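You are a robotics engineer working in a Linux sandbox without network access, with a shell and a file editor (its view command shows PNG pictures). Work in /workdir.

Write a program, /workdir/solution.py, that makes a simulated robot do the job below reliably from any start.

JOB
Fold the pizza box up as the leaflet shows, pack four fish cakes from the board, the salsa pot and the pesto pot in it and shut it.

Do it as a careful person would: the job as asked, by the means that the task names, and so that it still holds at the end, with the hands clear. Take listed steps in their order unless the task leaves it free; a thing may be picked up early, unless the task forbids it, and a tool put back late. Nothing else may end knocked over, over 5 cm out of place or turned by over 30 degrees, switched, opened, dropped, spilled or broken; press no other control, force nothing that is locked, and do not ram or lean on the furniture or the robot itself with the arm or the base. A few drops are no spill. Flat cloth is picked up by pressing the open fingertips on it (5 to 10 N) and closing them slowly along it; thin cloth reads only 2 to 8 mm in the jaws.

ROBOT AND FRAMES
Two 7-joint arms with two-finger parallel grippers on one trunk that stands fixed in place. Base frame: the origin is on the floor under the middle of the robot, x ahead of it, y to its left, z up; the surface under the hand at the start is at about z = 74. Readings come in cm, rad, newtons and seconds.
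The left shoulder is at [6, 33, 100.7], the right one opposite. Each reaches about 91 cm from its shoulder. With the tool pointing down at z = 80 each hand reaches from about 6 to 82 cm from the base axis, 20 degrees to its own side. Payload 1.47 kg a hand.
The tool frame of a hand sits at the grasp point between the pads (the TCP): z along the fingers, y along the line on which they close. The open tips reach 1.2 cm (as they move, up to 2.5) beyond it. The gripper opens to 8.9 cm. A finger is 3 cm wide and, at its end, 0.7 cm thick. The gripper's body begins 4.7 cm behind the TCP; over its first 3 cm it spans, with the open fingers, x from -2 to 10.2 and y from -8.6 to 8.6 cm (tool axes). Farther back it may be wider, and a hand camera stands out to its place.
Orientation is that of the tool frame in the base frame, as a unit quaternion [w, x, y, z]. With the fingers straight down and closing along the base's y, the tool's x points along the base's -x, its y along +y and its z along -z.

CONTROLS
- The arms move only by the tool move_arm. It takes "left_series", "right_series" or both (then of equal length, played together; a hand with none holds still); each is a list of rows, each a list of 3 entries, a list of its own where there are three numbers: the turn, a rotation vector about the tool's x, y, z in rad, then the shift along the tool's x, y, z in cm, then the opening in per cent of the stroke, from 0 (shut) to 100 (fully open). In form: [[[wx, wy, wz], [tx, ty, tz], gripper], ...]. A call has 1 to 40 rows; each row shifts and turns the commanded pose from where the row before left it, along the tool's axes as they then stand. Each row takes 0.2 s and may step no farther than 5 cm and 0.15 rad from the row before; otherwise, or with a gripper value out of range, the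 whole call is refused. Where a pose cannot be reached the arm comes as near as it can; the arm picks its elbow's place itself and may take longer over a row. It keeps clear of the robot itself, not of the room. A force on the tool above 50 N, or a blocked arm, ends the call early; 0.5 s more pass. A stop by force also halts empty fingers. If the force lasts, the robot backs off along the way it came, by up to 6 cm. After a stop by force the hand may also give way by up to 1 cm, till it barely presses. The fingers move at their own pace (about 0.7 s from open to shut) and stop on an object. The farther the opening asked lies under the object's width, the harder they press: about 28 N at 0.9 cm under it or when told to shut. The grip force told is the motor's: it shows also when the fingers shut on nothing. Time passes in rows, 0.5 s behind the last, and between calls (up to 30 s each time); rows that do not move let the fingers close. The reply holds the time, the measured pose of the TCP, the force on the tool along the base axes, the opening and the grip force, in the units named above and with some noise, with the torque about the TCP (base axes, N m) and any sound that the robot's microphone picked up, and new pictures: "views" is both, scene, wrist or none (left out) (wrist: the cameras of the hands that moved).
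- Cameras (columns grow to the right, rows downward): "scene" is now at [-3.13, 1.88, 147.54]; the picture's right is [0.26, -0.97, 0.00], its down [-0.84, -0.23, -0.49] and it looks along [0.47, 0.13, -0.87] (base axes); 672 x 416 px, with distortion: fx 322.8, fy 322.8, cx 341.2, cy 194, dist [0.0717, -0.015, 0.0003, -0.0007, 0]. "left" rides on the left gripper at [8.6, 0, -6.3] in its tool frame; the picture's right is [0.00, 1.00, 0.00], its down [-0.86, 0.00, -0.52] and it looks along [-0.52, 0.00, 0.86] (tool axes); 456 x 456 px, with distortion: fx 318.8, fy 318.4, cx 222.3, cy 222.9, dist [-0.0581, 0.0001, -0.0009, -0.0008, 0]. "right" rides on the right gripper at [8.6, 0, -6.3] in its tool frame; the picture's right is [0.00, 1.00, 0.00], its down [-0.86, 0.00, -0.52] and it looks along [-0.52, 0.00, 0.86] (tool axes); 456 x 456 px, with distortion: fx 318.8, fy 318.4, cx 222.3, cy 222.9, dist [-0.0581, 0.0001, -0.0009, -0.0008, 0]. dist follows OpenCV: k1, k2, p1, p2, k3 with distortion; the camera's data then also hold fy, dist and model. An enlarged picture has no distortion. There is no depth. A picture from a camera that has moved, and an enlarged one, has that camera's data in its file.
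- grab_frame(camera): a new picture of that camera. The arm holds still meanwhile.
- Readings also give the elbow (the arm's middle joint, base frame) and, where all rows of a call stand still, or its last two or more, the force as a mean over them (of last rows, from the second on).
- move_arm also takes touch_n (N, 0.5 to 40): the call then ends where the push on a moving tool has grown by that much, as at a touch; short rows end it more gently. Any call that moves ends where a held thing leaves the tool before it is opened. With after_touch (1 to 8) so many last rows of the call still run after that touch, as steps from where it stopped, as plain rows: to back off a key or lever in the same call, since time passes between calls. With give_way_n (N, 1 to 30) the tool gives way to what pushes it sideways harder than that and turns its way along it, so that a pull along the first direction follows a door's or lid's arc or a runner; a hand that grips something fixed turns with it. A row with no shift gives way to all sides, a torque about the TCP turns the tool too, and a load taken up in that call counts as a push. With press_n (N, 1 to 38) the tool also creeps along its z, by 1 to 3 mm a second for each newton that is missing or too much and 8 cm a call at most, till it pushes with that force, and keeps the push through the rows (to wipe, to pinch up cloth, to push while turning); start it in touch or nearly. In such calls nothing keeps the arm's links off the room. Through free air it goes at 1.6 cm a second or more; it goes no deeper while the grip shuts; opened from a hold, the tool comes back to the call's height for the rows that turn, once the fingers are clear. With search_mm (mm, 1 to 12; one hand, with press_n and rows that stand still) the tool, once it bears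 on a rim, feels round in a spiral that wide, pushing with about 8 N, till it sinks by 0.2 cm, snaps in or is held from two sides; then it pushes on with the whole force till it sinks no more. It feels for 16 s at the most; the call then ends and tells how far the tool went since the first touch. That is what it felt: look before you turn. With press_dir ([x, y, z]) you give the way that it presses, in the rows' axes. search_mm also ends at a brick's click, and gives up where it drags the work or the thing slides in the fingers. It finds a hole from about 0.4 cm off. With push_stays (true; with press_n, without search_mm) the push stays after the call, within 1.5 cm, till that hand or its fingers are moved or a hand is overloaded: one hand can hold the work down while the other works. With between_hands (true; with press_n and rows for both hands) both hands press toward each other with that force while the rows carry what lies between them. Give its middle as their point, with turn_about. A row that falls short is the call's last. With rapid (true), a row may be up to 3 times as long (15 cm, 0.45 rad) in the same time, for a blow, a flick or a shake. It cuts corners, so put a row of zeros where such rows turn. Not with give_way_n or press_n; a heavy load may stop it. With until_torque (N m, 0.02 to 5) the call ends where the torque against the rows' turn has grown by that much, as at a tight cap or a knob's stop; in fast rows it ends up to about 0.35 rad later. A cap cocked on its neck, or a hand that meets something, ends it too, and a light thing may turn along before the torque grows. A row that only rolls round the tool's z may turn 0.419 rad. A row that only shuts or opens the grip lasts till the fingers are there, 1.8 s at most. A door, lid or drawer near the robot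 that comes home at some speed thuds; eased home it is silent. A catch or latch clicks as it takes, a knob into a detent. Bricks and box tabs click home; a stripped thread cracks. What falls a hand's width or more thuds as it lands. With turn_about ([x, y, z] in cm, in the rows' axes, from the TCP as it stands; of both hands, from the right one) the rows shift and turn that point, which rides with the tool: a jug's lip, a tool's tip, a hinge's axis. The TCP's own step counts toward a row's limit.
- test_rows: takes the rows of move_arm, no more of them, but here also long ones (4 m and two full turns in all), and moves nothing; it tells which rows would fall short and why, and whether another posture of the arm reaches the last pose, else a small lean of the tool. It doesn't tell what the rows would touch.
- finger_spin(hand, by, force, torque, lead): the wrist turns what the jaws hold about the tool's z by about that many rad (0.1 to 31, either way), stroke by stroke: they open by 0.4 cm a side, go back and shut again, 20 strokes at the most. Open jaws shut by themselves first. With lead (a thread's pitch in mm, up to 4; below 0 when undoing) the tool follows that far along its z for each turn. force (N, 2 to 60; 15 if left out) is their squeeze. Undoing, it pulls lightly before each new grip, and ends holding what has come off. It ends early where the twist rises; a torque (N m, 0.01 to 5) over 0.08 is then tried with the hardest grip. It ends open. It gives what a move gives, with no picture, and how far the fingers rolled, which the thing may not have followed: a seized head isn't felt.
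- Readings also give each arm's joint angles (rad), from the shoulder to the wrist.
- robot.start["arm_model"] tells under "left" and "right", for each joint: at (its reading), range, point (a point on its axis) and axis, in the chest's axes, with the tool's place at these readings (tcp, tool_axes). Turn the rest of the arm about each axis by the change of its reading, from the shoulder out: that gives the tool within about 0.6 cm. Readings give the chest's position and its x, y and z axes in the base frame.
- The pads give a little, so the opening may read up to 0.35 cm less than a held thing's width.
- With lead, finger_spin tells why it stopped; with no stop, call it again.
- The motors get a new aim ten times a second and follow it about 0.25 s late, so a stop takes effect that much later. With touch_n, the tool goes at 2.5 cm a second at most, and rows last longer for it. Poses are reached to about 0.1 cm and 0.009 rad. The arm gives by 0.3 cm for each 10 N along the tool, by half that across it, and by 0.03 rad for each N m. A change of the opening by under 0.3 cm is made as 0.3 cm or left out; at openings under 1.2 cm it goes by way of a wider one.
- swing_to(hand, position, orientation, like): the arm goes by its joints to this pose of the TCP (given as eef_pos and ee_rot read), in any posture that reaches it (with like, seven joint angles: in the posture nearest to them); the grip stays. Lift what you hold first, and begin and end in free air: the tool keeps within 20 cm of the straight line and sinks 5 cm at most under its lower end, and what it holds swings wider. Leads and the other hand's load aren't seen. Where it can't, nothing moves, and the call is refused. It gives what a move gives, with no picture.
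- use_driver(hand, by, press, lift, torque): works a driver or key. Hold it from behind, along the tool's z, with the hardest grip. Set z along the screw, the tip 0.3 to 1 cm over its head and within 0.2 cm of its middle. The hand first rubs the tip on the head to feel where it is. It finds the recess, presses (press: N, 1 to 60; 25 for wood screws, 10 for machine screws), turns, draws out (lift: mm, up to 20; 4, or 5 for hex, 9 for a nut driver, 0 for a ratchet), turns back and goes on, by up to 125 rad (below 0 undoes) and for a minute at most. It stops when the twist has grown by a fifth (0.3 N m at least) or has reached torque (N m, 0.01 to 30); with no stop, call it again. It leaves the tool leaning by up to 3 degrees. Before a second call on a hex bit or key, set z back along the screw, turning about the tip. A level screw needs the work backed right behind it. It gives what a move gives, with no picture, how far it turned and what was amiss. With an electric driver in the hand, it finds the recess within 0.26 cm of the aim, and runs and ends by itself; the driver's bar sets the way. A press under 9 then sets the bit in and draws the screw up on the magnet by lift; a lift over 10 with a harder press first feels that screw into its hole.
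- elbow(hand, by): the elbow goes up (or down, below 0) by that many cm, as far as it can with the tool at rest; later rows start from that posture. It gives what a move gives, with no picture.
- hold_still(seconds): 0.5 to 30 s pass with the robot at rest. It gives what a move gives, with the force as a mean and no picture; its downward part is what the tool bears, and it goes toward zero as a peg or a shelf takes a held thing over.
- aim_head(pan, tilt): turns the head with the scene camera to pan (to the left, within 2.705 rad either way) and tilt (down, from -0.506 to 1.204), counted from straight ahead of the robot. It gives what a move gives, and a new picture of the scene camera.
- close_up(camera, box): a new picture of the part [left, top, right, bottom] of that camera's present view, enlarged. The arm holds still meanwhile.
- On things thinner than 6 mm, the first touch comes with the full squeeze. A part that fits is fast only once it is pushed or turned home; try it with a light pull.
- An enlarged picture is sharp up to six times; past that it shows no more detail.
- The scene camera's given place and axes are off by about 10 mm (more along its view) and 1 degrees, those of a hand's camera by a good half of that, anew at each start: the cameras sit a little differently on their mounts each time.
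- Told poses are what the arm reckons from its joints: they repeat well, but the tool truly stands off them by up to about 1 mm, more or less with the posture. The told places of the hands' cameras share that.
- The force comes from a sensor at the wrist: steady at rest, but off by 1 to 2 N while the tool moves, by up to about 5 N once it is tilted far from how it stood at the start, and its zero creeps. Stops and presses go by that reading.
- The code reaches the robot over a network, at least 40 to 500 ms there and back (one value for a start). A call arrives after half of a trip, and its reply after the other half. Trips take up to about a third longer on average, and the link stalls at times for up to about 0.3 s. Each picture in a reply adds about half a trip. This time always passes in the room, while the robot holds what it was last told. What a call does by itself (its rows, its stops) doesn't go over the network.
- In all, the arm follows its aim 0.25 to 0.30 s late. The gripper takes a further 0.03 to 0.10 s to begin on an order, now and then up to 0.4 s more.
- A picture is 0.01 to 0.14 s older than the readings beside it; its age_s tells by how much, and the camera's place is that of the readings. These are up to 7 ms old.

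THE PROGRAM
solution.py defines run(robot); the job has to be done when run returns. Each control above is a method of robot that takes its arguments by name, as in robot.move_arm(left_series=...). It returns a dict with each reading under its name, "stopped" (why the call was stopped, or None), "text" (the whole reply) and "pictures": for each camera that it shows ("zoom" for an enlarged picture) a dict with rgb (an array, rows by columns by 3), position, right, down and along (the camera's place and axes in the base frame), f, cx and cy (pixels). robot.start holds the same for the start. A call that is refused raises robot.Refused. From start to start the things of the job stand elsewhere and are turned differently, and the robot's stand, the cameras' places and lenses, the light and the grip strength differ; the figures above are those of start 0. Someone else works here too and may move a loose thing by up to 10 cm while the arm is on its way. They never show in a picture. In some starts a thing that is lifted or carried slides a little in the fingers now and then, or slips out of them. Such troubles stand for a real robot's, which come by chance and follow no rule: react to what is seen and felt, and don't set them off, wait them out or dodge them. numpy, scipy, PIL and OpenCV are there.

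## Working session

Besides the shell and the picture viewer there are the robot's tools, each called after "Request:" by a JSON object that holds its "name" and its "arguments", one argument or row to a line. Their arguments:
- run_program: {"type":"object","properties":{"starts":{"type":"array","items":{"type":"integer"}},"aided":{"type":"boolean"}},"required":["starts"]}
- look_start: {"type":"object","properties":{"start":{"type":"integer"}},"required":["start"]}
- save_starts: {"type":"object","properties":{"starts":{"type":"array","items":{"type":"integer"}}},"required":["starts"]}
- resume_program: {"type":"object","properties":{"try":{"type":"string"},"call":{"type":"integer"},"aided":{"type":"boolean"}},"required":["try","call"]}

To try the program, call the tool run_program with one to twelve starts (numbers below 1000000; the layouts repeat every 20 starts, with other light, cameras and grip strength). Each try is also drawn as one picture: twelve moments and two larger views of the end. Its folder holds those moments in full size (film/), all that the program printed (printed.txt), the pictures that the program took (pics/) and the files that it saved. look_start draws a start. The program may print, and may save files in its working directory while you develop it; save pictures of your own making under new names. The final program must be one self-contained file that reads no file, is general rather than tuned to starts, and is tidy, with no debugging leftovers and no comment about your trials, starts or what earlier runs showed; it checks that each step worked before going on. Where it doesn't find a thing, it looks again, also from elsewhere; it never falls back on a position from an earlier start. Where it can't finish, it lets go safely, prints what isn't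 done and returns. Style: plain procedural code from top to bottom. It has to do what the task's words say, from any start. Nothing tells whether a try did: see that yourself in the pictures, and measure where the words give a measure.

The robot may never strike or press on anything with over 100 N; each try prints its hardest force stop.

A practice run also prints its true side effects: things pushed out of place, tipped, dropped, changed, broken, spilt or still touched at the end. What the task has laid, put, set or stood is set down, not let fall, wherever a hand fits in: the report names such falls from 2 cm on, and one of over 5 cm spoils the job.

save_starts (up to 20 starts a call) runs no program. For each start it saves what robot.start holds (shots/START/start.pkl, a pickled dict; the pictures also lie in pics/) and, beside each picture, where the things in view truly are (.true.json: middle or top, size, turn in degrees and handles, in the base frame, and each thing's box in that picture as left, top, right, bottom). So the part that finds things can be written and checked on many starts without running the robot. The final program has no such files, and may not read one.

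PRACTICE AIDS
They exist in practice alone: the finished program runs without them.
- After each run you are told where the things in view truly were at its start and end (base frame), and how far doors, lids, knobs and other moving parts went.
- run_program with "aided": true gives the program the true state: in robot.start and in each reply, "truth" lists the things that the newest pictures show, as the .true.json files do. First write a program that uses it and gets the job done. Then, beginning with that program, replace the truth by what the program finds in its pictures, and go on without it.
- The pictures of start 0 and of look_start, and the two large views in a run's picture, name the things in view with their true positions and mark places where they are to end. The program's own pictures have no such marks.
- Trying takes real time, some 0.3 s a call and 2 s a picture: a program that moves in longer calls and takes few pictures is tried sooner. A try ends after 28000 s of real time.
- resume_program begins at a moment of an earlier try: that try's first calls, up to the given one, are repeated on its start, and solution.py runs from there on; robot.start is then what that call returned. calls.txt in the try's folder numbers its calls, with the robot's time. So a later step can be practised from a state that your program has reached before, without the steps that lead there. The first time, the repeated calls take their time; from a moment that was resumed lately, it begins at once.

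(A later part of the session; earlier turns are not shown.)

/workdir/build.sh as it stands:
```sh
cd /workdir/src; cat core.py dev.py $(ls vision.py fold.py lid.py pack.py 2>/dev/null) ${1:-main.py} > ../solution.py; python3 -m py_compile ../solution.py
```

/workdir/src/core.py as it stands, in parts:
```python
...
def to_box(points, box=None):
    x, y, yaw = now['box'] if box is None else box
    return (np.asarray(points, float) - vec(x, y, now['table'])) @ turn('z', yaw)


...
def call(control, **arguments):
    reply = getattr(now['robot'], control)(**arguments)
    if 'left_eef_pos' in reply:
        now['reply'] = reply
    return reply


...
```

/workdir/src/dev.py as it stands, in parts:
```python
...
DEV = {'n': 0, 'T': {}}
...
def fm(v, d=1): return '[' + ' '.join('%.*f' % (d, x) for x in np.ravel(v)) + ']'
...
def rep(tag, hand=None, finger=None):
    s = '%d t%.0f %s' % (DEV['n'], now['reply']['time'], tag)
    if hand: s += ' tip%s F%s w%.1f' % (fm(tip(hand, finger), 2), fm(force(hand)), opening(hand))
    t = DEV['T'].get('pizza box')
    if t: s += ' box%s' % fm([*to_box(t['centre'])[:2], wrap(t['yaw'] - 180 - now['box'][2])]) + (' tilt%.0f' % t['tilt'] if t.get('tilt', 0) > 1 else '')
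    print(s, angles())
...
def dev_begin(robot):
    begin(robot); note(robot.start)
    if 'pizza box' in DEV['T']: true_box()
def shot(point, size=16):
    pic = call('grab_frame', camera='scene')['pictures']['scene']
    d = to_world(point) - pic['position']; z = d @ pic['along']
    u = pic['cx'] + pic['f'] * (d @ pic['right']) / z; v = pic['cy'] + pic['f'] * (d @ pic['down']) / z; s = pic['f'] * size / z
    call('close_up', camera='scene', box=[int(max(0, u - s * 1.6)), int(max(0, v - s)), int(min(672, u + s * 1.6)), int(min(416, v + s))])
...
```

```bash
cd /workdir; head -60 runs/022_start0/printed.txt
```

```text
from [36.3 -8.8 2.0] to [37.0 -14.5 0.0]
5 t14 dragged tip[0.18 6.08 0.74] F[-1.5 5.4 12.2] w0.0 box[0.2 0.5 0.0] 
5 t14 dragged tip[2.14 -27.92 0.68] F[0.8 3.3 10.9] w0.0 box[0.2 0.5 0.0] 
12 t25 held tip[-4.04 1.40 0.74] F[-0.8 1.1 25.8] w0.0 box[0.0 0.0 0.0] 
13 t28 seat tip[14.43 -1.53 0.05] F[7.1 0.1 2.0] w8.9 box[0.0 0.0 0.0] 
14 t29 edge tip[14.13 -1.69 0.01] F[12.2 -1.7 1.8] w8.9 box[-0.3 0.0 0.0] 
15 t30 off tip[14.06 -1.72 0.38] F[12.6 -1.5 -0.7] w8.9 box[-0.3 -0.1 0.0] ls=4
15 t30 off tip[14.06 -1.72 0.38] F[12.6 -1.5 -0.7] w8.9 box[-0.3 -0.1 0.0] ls=4
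16 t35 90 tip[9.06 -1.55 3.54] F[0.2 -0.2 0.0] w3.0 box[-0.3 -0.1 0.0] ls=8
18 t38 seat tip[13.97 -1.58 0.02] F[8.1 0.1 1.4] w8.9 box[-0.3 -0.1 0.0] ls=8
19 t40 edge tip[13.96 -1.61 0.10] F[14.3 -0.8 1.3] w8.9 box[-0.3 -0.1 -1.0] ls=9
20 t41 off tip[13.84 -1.66 0.55] F[13.1 -0.7 1.3] w8.9 box[-0.4 -0.1 -1.0] ls=15
20 t41 off tip[13.84 -1.66 0.55] F[13.1 -0.7 1.3] w8.9 box[-0.4 -0.1 -1.0] ls=15
21 t45 90 tip[9.22 -1.59 3.68] F[5.0 -1.2 1.7] w3.0 box[-0.4 -0.1 -1.0] ls=92
22 t47 over tip[6.21 -1.54 2.56] F[7.2 -3.3 10.7] w2.6 box[-0.4 -0.1 -1.0] lbe=-14 lfe=-14 ls=142
23 t49 free tip[11.90 -1.46 8.99] F[-0.3 -0.1 -0.2] w7.0 box[-0.4 -0.1 -1.0] ls=73
28 t56 held tip[3.98 -1.56 0.69] F[-2.4 0.7 25.9] w0.0 box[0.0 0.0 0.0] ls=73
29 t59 seat tip[-14.44 1.27 0.05] F[-7.7 1.2 9.2] w8.9 box[0.0 0.0 0.0] ls=73
31 t62 edge tip[-14.26 1.29 0.05] F[-12.9 1.1 6.1] w8.9 box[0.2 0.0 0.0] ls=73
32 t64 off tip[-13.95 1.45 0.38] F[-8.2 -0.9 -1.1] w8.9 box[0.4 0.0 0.0] ls=73 rs=4
34 t66 off tip[-13.50 1.66 0.28] F[-12.5 1.3 -0.4] w8.9 box[0.8 0.0 -1.0] ls=73 rs=3
35 t70 90 tip[-8.54 1.48 3.40] F[-0.1 0.0 -0.1] w3.0 box[1.1 -0.1 -2.0] ls=73 rs=7
37 t74 seat tip[-13.31 1.25 0.05] F[-5.9 1.1 9.1] w8.9 box[1.1 -0.1 -2.0] ls=73 rs=7
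39 t76 edge tip[-13.25 1.26 0.01] F[-13.5 -0.2 5.8] w8.9 box[1.1 -0.1 -2.0] ls=73 rs=7
40 t78 off tip[-13.13 1.36 0.40] F[-11.5 -0.7 0.9] w8.9 box[1.1 0.0 -2.0] ls=73 rs=11
41 t79 off tip[-13.11 1.37 0.38] F[-14.8 0.4 1.8] w8.9 box[1.2 0.0 -2.0] ls=73 rs=11
42 t84 90 tip[-8.55 1.30 3.39] F[-5.6 -1.4 0.4] w3.1 box[1.2 0.0 -2.0] ls=73 rs=90
43 t86 over tip[-5.63 1.28 2.27] F[-13.4 4.3 11.2] w2.7 box[1.2 0.0 -2.0] ls=73 rbe=-18 rfe=-18 rs=143
44 t88 free tip[-11.26 1.42 8.94] F[-0.0 0.1 -0.4] w7.0 box[1.2 0.0 -2.0] ls=73 rbe=-5 rfe=-5 rs=73
45 t89 SIDES box[0.0 0.0 0.0] ls=73 rbe=-5 rfe=-5 rs=73
  ! hands 0.2 apart in call 46
50 t99 ear in tip[-7.60 7.16 2.14] F[0.2 0.2 -0.2] w4.4 box[0.0 0.0 0.0] ls=73 rbe=-5 rfe=146 rs=71
51 t100 ear shut tip[-8.12 7.15 2.14] F[-0.5 0.5 1.0] w1.7 box[0.0 0.0 0.0] ls=73 rbe=-5 rfe=159 rs=89
52 t102 ear free tip[-7.18 11.01 8.98] F[-0.0 0.2 -0.2] w5.0 box[0.0 0.0 0.0] ls=73 rbe=-5 rfe=84 rs=68
54 t108 ear in tip[7.67 7.20 2.08] F[-1.0 0.1 0.3] w4.4 box[0.0 0.0 0.0] lfe=146 ls=71 rbe=-5 rs=68
55 t110 ear shut tip[8.31 7.24 2.11] F[0.7 0.7 0.9] w1.6 box[0.1 0.0 0.0] lfe=161 ls=89 rbe=-5 rs=68
56 t112 ear free tip[7.21 10.99 8.89] F[-0.3 -0.2 -0.6] w5.0 box[0.1 0.0 0.0] lfe=88 ls=69 rbe=-5 rs=68
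56 t112 EARS box[0.0 0.0 0.0] lfe=88 ls=69 rbe=-5 rs=68
58 t118 seat tip[0.22 19.64 0.03] F[-1.4 9.3 11.2] w8.9 box[0.0 0.0 0.0] lfe=88 ls=69 rfe=84 rs=68
60 t121 edge tip[0.21 19.61 0.03] F[1.0 10.8 4.3] w8.9 box[0.0 -0.1 0.0] lfe=88 ls=69 rfe=84 rs=68
61 t124 72 tip[0.02 11.95 7.98] F[-0.2 0.2 -0.0] w5.0 box[-0.1 -0.1 0.0] lfe=88 ls=69 rfe=84 rs=68 wt=6
62 t126 rest tip[-0.00 19.40 5.67] F[-0.2 0.4 -0.2] w7.1 box[-0.1 -0.1 0.0] lfe=88 ls=69 rfe=84 rs=68 wt=6
63 t128 seat tip[0.15 19.52 0.04] F[-3.1 13.2 13.3] w8.9 box[0.0 -0.1 0.0] lfe=88 ls=69 rfe=84 rs=68 wt=6
65 t131 edge tip[0.16 19.50 0.05] F[-0.0 10.7 5.0] w8.9 box[0.0 -0.1 0.0] lfe=88 ls=69 rfe=84 rs=68 wt=6
66 t135 72 tip[0.13 12.00 8.08] F[-0.6 3.0 2.6] w5.0 box[0.0 -0.1 0.0] fw=51 iw=16 lfe=88 ls=69 rfe=84 rs=68 wt=33
67 t136 rest tip[0.01 19.21 5.66] F[0.1 -0.3 -0.4] w7.1 box[0.0 -0.1 0.0] fw=22 iw=5 lfe=88 ls=69 rfe=84 rs=68 wt=14
69 t140 roll tip[0.03 18.72 4.58] F[-0.2 3.3 1.7] w0.0 box[0.0 -0.1 0.0] fw=24 iw=8 lfe=88 ls=69 rfe=84 rs=68 wt=20
70 t141 roll tip[-0.01 16.67 5.72] F[0.1 2.0 0.9] w0.0 box[0.0 -0.1 0.0] fw=39 iw=9 lfe=88 ls=69 rfe=84 rs=68 wt=22
71 t143 roll tip[0.02 14.15 7.10] F[-0.6 1.9 -0.1] w0.0 box[0.0 -0.1 0.0] fw=54 iw=10 lfe=88 ls=69 rfe=84 rs=68 wt=24
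72 t144 roll tip[0.04 11.96 7.93] F[-0.3 1.8 -0.2] w1.0 box[0.0 -0.1 0.0] fw=69 iw=10 lfe=88 ls=69 rfe=84 rs=68 wt=24
73 t146 roll tip[0.01 10.04 8.33] F[-0.1 1.8 -0.4] w1.9 box[0.0 -0.1 0.0] fw=82 iw=9 lfe=88 ls=69 rfe=86 rs=68 wt=23
74 t147 roll tip[-0.02 8.64 8.24] F[-0.1 2.0 0.2] w3.9 box[0.0 -0.1 0.0] fw=91 iw=9 lfe=97 ls=69 rfe=97 rs=68 wt=23
75 t149 roll tip[0.02 6.98 7.65] F[-0.9 1.7 2.5] w5.5 box[0.0 -0.1 0.0] fw=97 iw=12 lfe=110 ls=69 rfe=110 rs=68 wt=28
76 t150 roll tip[0.09 5.77 6.84] F[-0.7 0.5 4.7] w6.5 box[0.0 -0.1 0.0] fw=98 iw=15 lfe=116 ls=68 rfe=116 rs=68 wt=34
77 t152 roll tip[0.14 5.15 5.83] F[-0.4 -0.8 6.4] w7.2 box[0.0 -0.1 0.0] fw=99 iw=16 lfe=123 ls=69 rfe=123 rs=69 wt=41
78 t154 roll tip[0.08 5.09 4.26] F[0.3 -0.3 5.3] w6.8 box[0.0 -0.1 0.0] fw=97 iw=13 lfe=116 ls=70 rfe=116 rs=71 wt=40
79 t156 roll tip[0.13 5.23 3.32] F[0.1 1.6 6.0] w4.8 box[0.0 -0.1 0.0] fw=98 iw=15 lfe=119 ls=72 rfe=119 rs=72 wt=43
80 t157 roll tip[0.19 5.70 2.92] F[-2.9 3.8 16.0] w4.3 box[0.0 -0.1 0.0] fw=97 iw=17 lfe=121 ls=71 rfe=121 rs=71 wt=45
81 t159 roll tip[0.21 5.93 2.83] F[-4.7 3.0 21.8] w4.2 box[0.0 -0.1 0.0] fw=94 iw=18 lfe=118 ls=71 rfe=118 rs=72 wt=49
82 t160 roll tip[0.22 6.23 2.55] F[-4.1 1.0 18.3] w4.2 box[0.0 -0.1 0.0] fw=89 iw=20 lfe=116 ls=72 rfe=116 rs=72 wt=55
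```

View /workdir/runs/022_start0/film.png

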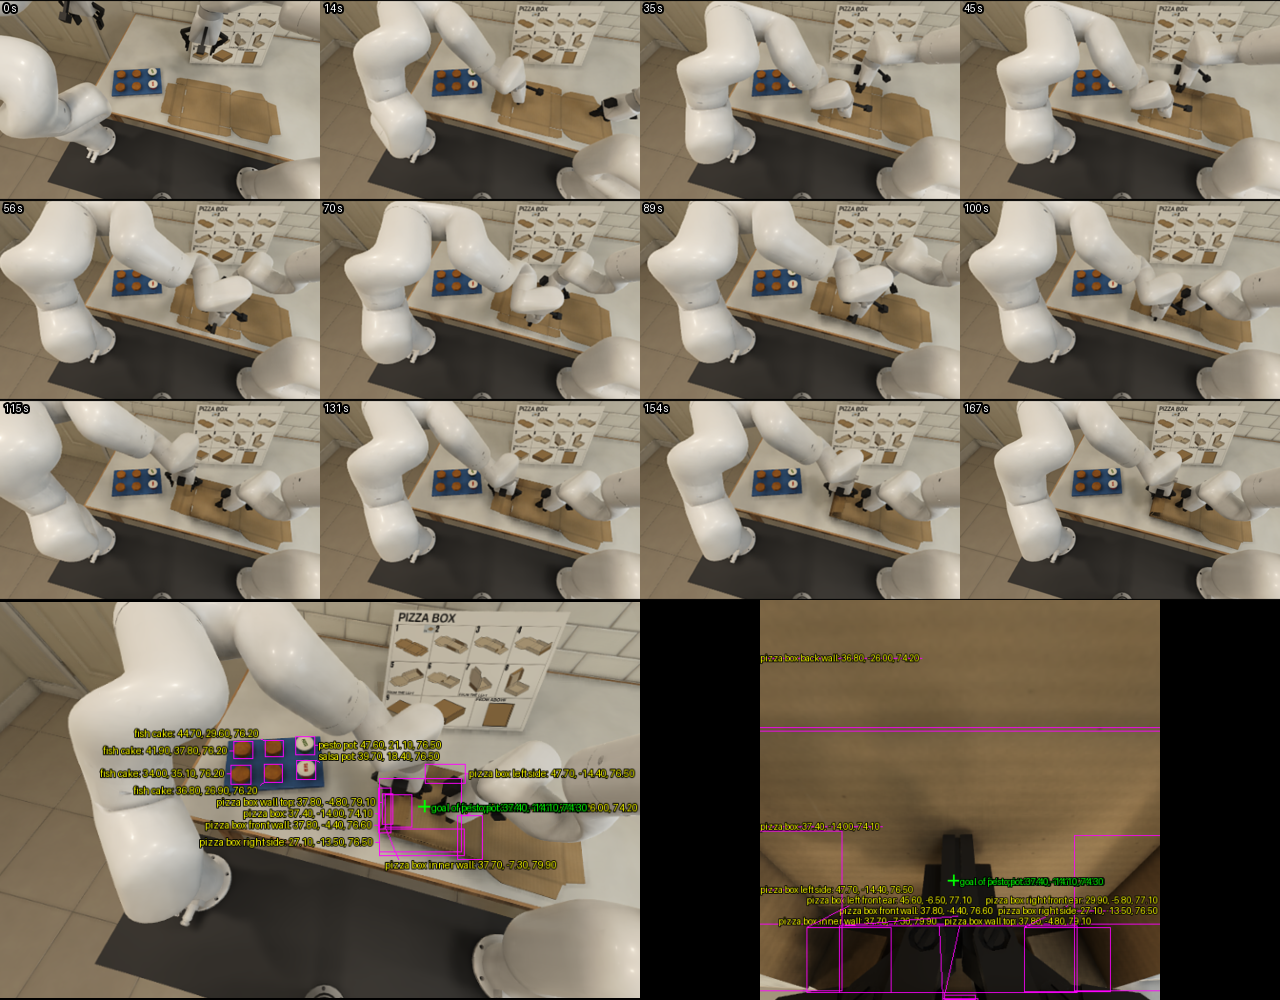

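```bash
cd /workdir/src
cat > x1.py <<'EOF'
def run(robot):
    dev_begin(robot)
    call('grab_frame', camera='left')
    rep('x','left',(0,-1,0))
    for t in DEV['truth']:
        if 'wall' in t['name'] or 'ear' in t['name']: print(t['name'], fm(to_box(t['centre']),2), fm(to_box(t['pivot']),2), t['now'])
    shot((0,9,3),10)
EOF
sh ../build.sh x1.py
```

```text
(no output)
```

Request:
{"name": "resume_program", "arguments": {
  "try": "runs/022_start0",
  "call": 77,
  "aided": true
}}

```text
start 0: the program ran to its end; ended at 152 s after 3 calls; force stops 0; side effects: cake box is still touched; cake box inner is still touched; picture: runs/023_start0/film.png
truly, at the start (base frame, cm): pizza box middle [36.3, -8.8, 74.1], turned -178.0 degrees; fish cake middle [44.7, 29.6, 76.2], turned 169.0 degrees; pizza box inside top [36.3, -9.0, 74.3], turned -178.0 degrees; fish cake middle [34.0, 35.1, 76.2], turned 19.0 degrees; fish cake middle [36.8, 26.9, 76.2], turned 119.0 degrees; fish cake middle [41.9, 37.8, 76.2], turned 69.0 degrees; salsa pot middle [39.7, 18.4, 76.5], turned -161.0 degrees; pesto pot middle [47.6, 21.1, 76.5], turned -141.0 degrees; pizza box left front ear middle [47.8, 3.9, 74.1], turned to -0.0 degrees (shut 90.0, open 0.0); pizza box left side middle [48.3, -8.4, 74.1], turned to 0.0 degrees (shut 90.0, open 0.0); pizza box front wall middle [35.8, 3.2, 74.1], turned to -0.0 degrees (shut 90.0, open 0.0); pizza box wall top middle [35.7, 6.0, 74.1], turned to -0.0 degrees (shut 90.0, open 0.0); pizza box inner wall middle [35.6, 8.7, 74.1], turned to 0.0 degrees (shut 90.0, open 0.0); pizza box left back ear middle [48.8, -20.4, 74.1], turned to 0.0 degrees (shut 90.0, open 0.0); pizza box back wall middle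 [36.8, -20.9, 74.1], turned to -0.0 degrees (shut 90.0, open 0.0); board middle [40.8, 28.1, 74.6], turned -161.0 degrees
truly, at the end (base frame, cm): pizza box middle [37.4, -13.9, 74.1], turned 177.0 degrees; fish cake middle [44.7, 29.6, 76.2], turned 169.0 degrees; pizza box inside top [37.4, -14.1, 74.3], turned 177.0 degrees; fish cake middle [34.0, 35.1, 76.2], turned 19.0 degrees; fish cake middle [36.8, 26.9, 76.2], turned 119.0 degrees; fish cake middle [41.9, 37.8, 76.2], turned 69.0 degrees; salsa pot middle [39.7, 18.4, 76.5], turned -161.0 degrees; pesto pot middle [47.6, 21.1, 76.5], turned -141.0 degrees; pizza box wall top middle [37.8, -5.3, 79.1], turned to 40.8 degrees (shut 90.0, open 0.0); pizza box inner wall middle [37.7, -7.7, 80.3], turned to 16.5 degrees (shut 90.0, open 0.0); pizza box front wall middle [37.8, -4.6, 76.5], turned to 98.9 degrees (shut 90.0, open 0.0); pizza box back wall middle [36.8, -26.0, 74.1], turned to 0.0 degrees (shut 90.0, open 0.0); pizza box left front ear middle [45.9, -6.6, 77.3], turned to 122.9 degrees (shut 90.0, open 0.0); pizza box right front ear middle [29.5, -5.8, 77.3], turned to 122.9 degrees (shut 90.0, open 0.0); pizza box right side middle [26.9, -13.5, 76.4], turned to 69.2 degrees (shut 90.0, open 0.0); pizza box left side middle [47.9, -14.4, 76.4], turned to 69.2 degrees (shut 90.0, open 0.0)
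truly, parts that move: pizza box left front ear turns from 90 (shut) to 0 (open) degrees: -0 at the start, -14.2 to 160.8 on the way, 122.9 at the end; pizza box left side turns from 90 (shut) to 0 (open) degrees: 0 at the start, 0 to 141.8 on the way, 69.2 at the end; pizza box front wall turns from 90 (shut) to 0 (open) degrees: -0 at the start, -0 to 98.9 on the way, 98.9 at the end; pizza box wall top turns from 90 (shut) to 0 (open) degrees: -0 at the start, -0 to 40.8 on the way, 40.8 at the end; pizza box inner wall turns from 90 (shut) to 0 (open) degrees: 0 at the start, 0 to 16.5 on the way, 16.5 at the end; pizza box left back ear turns from 90 (shut) to 0 (open) degrees: 0 at the start, -14.2 to 0 on the way, -1.3 at the end; pizza box back wall turns from 90 (shut) to 0 (open) degrees: -0 at the start, -0 to -0 on the way, 0 at the end; pizza box lid turns from 90 (shut) to 0 (open) degrees: 0 at the start, 0 to 0 on the way, 0 at the end
1 t152 x tip[0.16 5.25 5.83] F[-0.4 -0.8 6.4] w7.2 box[0.0 0.0 0.0] fw=99 iw=16 lfe=123 ls=69 rfe=123 rs=69 wt=41
pizza box wall top [-0.05 8.61 5.10] [-0.07 8.91 4.90] 40.7
pizza box inner wall [-0.12 6.20 6.30] [-0.14 8.40 5.30] 16.5
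pizza box front wall [-0.09 9.31 2.50] [-0.10 9.61 0.10] 98.9
pizza box back wall [0.03 -12.11 0.10] [0.01 -9.71 0.10] 0.0
pizza box left front ear [8.11 7.73 3.30] [10.42 9.36 2.50] 122.9
pizza box right front ear [-8.31 7.68 3.30] [-10.60 9.26 2.50] 122.9
```

```bash
cd /workdir; ls runs/023_start0/pics; python3 -c "
from PIL import Image
import glob
f=sorted(glob.glob('runs/023_start0/pics/*.png'))
a=[Image.open(x) for x in f if 'left' in x][-1].resize((912,912),Image.BICUBIC)
a.save('pics/v1.png')
"
```

```text
101_left.json
101_left.png
102_scene.json
102_scene.png
103_zoom.json
103_zoom.png
```

View /workdir/pics/v1.png

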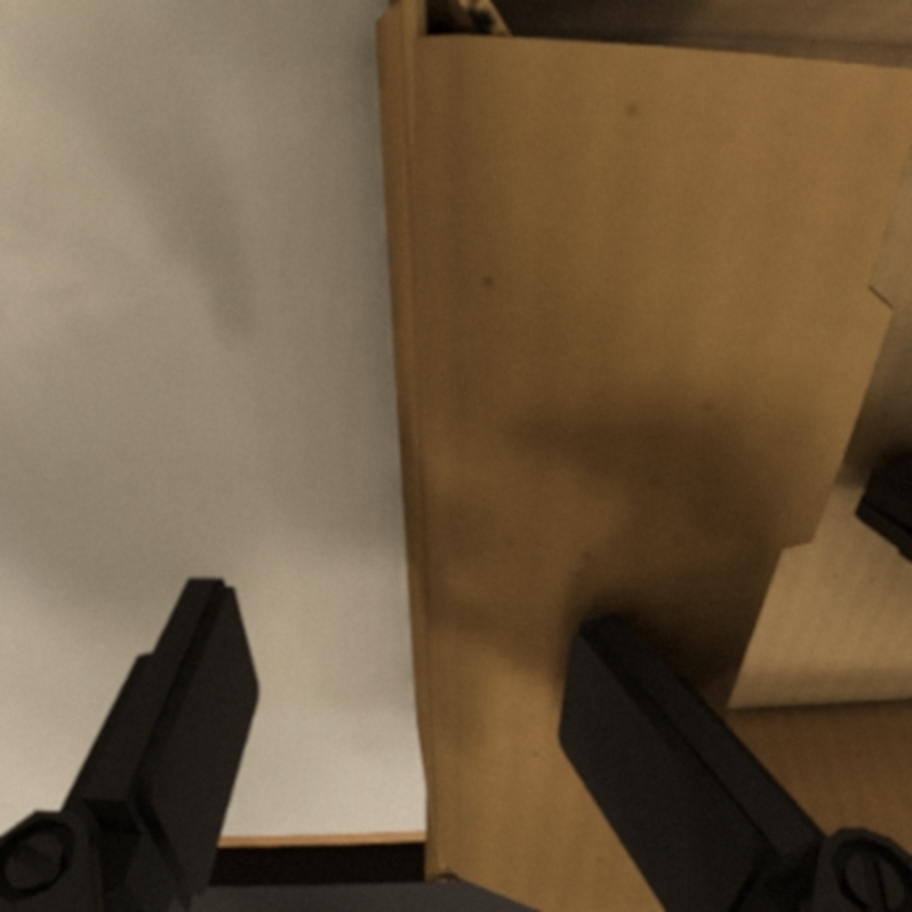

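```bash
cd /workdir && ls && cat build.sh && cat src/core.py
```

```text
__pycache__
base.py
build.sh
e1.py
kin.py
lib.py
pics
runs
shots
solution.py
src
start0
cd /workdir/src; cat core.py dev.py $(ls vision.py fold.py lid.py pack.py 2>/dev/null) ${1:-main.py} > ../solution.py; python3 -m py_compile ../solution.py
import cv2
import numpy as np
from scipy.optimize import least_squares
from scipy.spatial.transform import Rotation

HANDS = ('left', 'right')
STROKE = 8.89                       # the jaws' full opening
SHOULDER = {'left': (6.0, 33.0), 'right': (6.0, -33.0)}
GIVE = np.array([0.05, 0.05, 0.035])   # cm by which an arm yields to each newton
OWN = {'left': 1, 'right': -1}      # the side (in y) on which each arm stands

# The box frame has its origin on the table under the middle of the box's floor,
# Y toward the front wall (the robot's left) and X toward the far side wall.
HALF = 9.65                         # middle of the floor to the creases round it
WALL = 4.85                         # height of a wall
CARD = 0.3

now = {}                            # the robot, its last reply, the commanded poses, the box frame


class Trouble(Exception):
    """A step did not work, and trying again has not helped."""


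# ---------------------------------------------------------------- frames and poses

def vec(*values):
    return np.array(values, float)


def turn(axis, degrees):
    return Rotation.from_euler(axis, degrees, degrees=True).as_matrix()


def cos(degrees):
    return np.cos(np.radians(degrees))


def sin(degrees):
    return np.sin(np.radians(degrees))


def wrap(degrees, period=360):
    return (degrees + period / 2) % period - period / 2


def set_box(x, y, yaw):
    now['box'] = vec(x, y, yaw)


def to_world(points, box=None):
    x, y, yaw = now['box'] if box is None else box
    return np.asarray(points, float) @ turn('z', yaw).T + vec(x, y, now['table'])


def to_box(points, box=None):
    x, y, yaw = now['box'] if box is None else box
    return (np.asarray(points, float) - vec(x, y, now['table'])) @ turn('z', yaw)


def tool(camera, lean_x=0, lean_y=0):
    """Fingers down, the hand camera toward the bearing `camera`, the wrist leaning toward +X and +Y."""
    return turn('y', lean_x) @ turn('x', -lean_y) @ turn('z', camera) @ np.diag([1.0, -1.0, -1.0])


def tip_depth(width):
    """How far the fingertips stand beyond the TCP at this opening."""
    return 1.2 + 5.5 * (np.sqrt(1 - (width / 11 - 0.16) ** 2) - 0.7615)


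def tip_offset(axes, width, finger):
    """Tool coordinates of the lowest point of the pad that lies toward `finger` (None: between the pads)."""
    side = 0 if finger is None else np.sign(axes[:, 1] @ np.asarray(finger, float))
    return vec(0, side * width / 2, tip_depth(width))


def at(point, axes, width=0.0, finger=None, box=None):
    """The waypoint that puts the end of a pad at `point`; all given in the box frame."""
    world_axes = turn('z', (now['box'] if box is None else box)[2]) @ axes
    return to_world(point, box) - world_axes @ tip_offset(axes, width, finger), world_axes, width


def measured(hand):
    w, x, y, z = now['reply'][hand + '_ee_rot']
    return np.array(now['reply'][hand + '_eef_pos'], float), Rotation.from_quat([x, y, z, w]).as_matrix()


def opening(hand):
    return now['reply'][hand + '_grip_width']


def tip(hand, finger=None):
    """Where the end of a pad is, in the box frame."""
    position, axes = measured(hand)
    in_box = turn('z', -now['box'][2]) @ axes
    return to_box(position + axes @ tip_offset(in_box, min(opening(hand), STROKE), finger))


def force(hand):
    """The force on a hand, along the box's axes."""
    reply = now['reply']
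    return turn('z', -now['box'][2]) @ np.array(reply.get(hand + '_mean force', reply[hand + '_contact_force']))


def shifted(hand, by, width=None):
    """The commanded pose of a hand, shifted along the box's axes."""
    position, axes, held = now[hand]
    return position + turn('z', now['box'][2]) @ np.asarray(by, float), axes, held if width is None else width


# ---------------------------------------------------------------- moving the arms

def call(control, **arguments):
    reply = getattr(now['robot'], control)(**arguments)
    if 'left_eef_pos' in reply:
        now['reply'] = reply
    return reply


def take_measured(hand):
    now[hand] = (*measured(hand), now[hand][2])


def rows_through(start, waypoints, step, swing):
    rows = []
    position, axes, width = start
    for new_position, new_axes, new_width in waypoints:
        rotation = Rotation.from_matrix(axes.T @ new_axes).as_rotvec()
        shift = new_position - position
        count = int(np.ceil(max(1, np.linalg.norm(shift) / step, np.linalg.norm(rotation) / swing) - 1e-6))
        for i in range(count):
            row_axes = axes @ Rotation.from_rotvec(rotation * i / count).as_matrix()
            grip = (width + (new_width - width) * (i + 1) / count) / STROKE * 100
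            rows.append([(rotation / count).tolist(), (row_axes.T @ shift / count).tolist(),
                         float(np.clip(grip, 0, 100))])
        position, axes, width = new_position, new_axes, new_width
    return rows


def move(ways, step=4.0, swing=0.14, settle=0, **options):
    """Takes each hand in `ways` through its waypoints. True if the whole way was gone."""
    rows = {hand: rows_through(now[hand], way, step, swing) for hand, way in ways.items()}
    count = max(len(series) for series in rows.values()) + settle
    for hand, series in rows.items():
        series += [[[0, 0, 0], [0, 0, 0], series[-1][2]]] * (count - len(series))
        now[hand] = ways[hand][-1]
    whole = True
    for first in range(0, count, 40):
        reply = call('move_arm', **{hand + '_series': series[first:first + 40] for hand, series in rows.items()},
                     **options)
        if reply['stopped'] or 'short by' in reply['text']:
            whole = False
            break
    if not whole:
        for hand in ways:
            take_measured(hand)
    return whole


def bear(wanted, within=2.5, tries=4, give=GIVE):
    """Shifts hands that touch something until the force on each is as wanted (None: any, along that axis)."""
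    for _ in range(tries):
        excess = {hand: np.nan_to_num(force(hand) - np.array(newtons, float)) for hand, newtons in wanted.items()}
        if all(np.linalg.norm(newtons) < within for newtons in excess.values()):
            return True
        move({hand: [shifted(hand, newtons * give)] for hand, newtons in excess.items()}, step=0.5, settle=2)
    return False


def travel(goals, **options):
    """Takes the hands straight to their goals together, each wrist rolling the way that its joint allows."""
    def bearing(vector):
        return np.degrees(np.arctan2(vector[1], vector[0]))

    def lean_and_roll(axes):
        axis = np.cross((0, 0, -1), axes[:, 2])
        lean = axis / max(np.linalg.norm(axis), 1e-9) * np.arccos(np.clip(-axes[2, 2], -1, 1))
        return lean, bearing(Rotation.from_rotvec(-lean).apply(axes[:, 0]))

    plans, count = {}, 1
    for hand, (position, axes, width) in goals.items():
        (lean, roll), (new_lean, new_roll) = lean_and_roll(now[hand][1]), lean_and_roll(axes)
        swept = wrap(bearing(position[:2] - SHOULDER[hand]) - bearing(now[hand][0][:2] - SHOULDER[hand]))
        joint = OWN[hand] * np.degrees(now['reply'][hand + '_joint angles'][6])
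        by = wrap(joint + new_roll - roll - swept) - joint + swept
        plans[hand] = lean, new_lean, roll, by
        turned = np.radians(abs(by)) + np.linalg.norm(new_lean - lean)
        count = max(count, int(turned / 0.145) + 1, int(np.linalg.norm(position - now[hand][0]) / 4.5) + 1)
    ways = {hand: [(now[hand][0] + (goals[hand][0] - now[hand][0]) * t,
                    Rotation.from_rotvec(lean + (new_lean - lean) * t).as_matrix() @ tool(roll + by * t),
                    goals[hand][2]) for t in np.arange(1, count + 1) / count]
            for hand, (lean, new_lean, roll, by) in plans.items()}
    return move(ways, step=4.9, swing=0.149, **options)


def begin(robot):
    now.update(robot=robot, reply=robot.start, table=74.0, box=vec(0, 0, 0))
    for hand in HANDS:
        now[hand] = (*measured(hand), min(opening(hand), STROKE))
```

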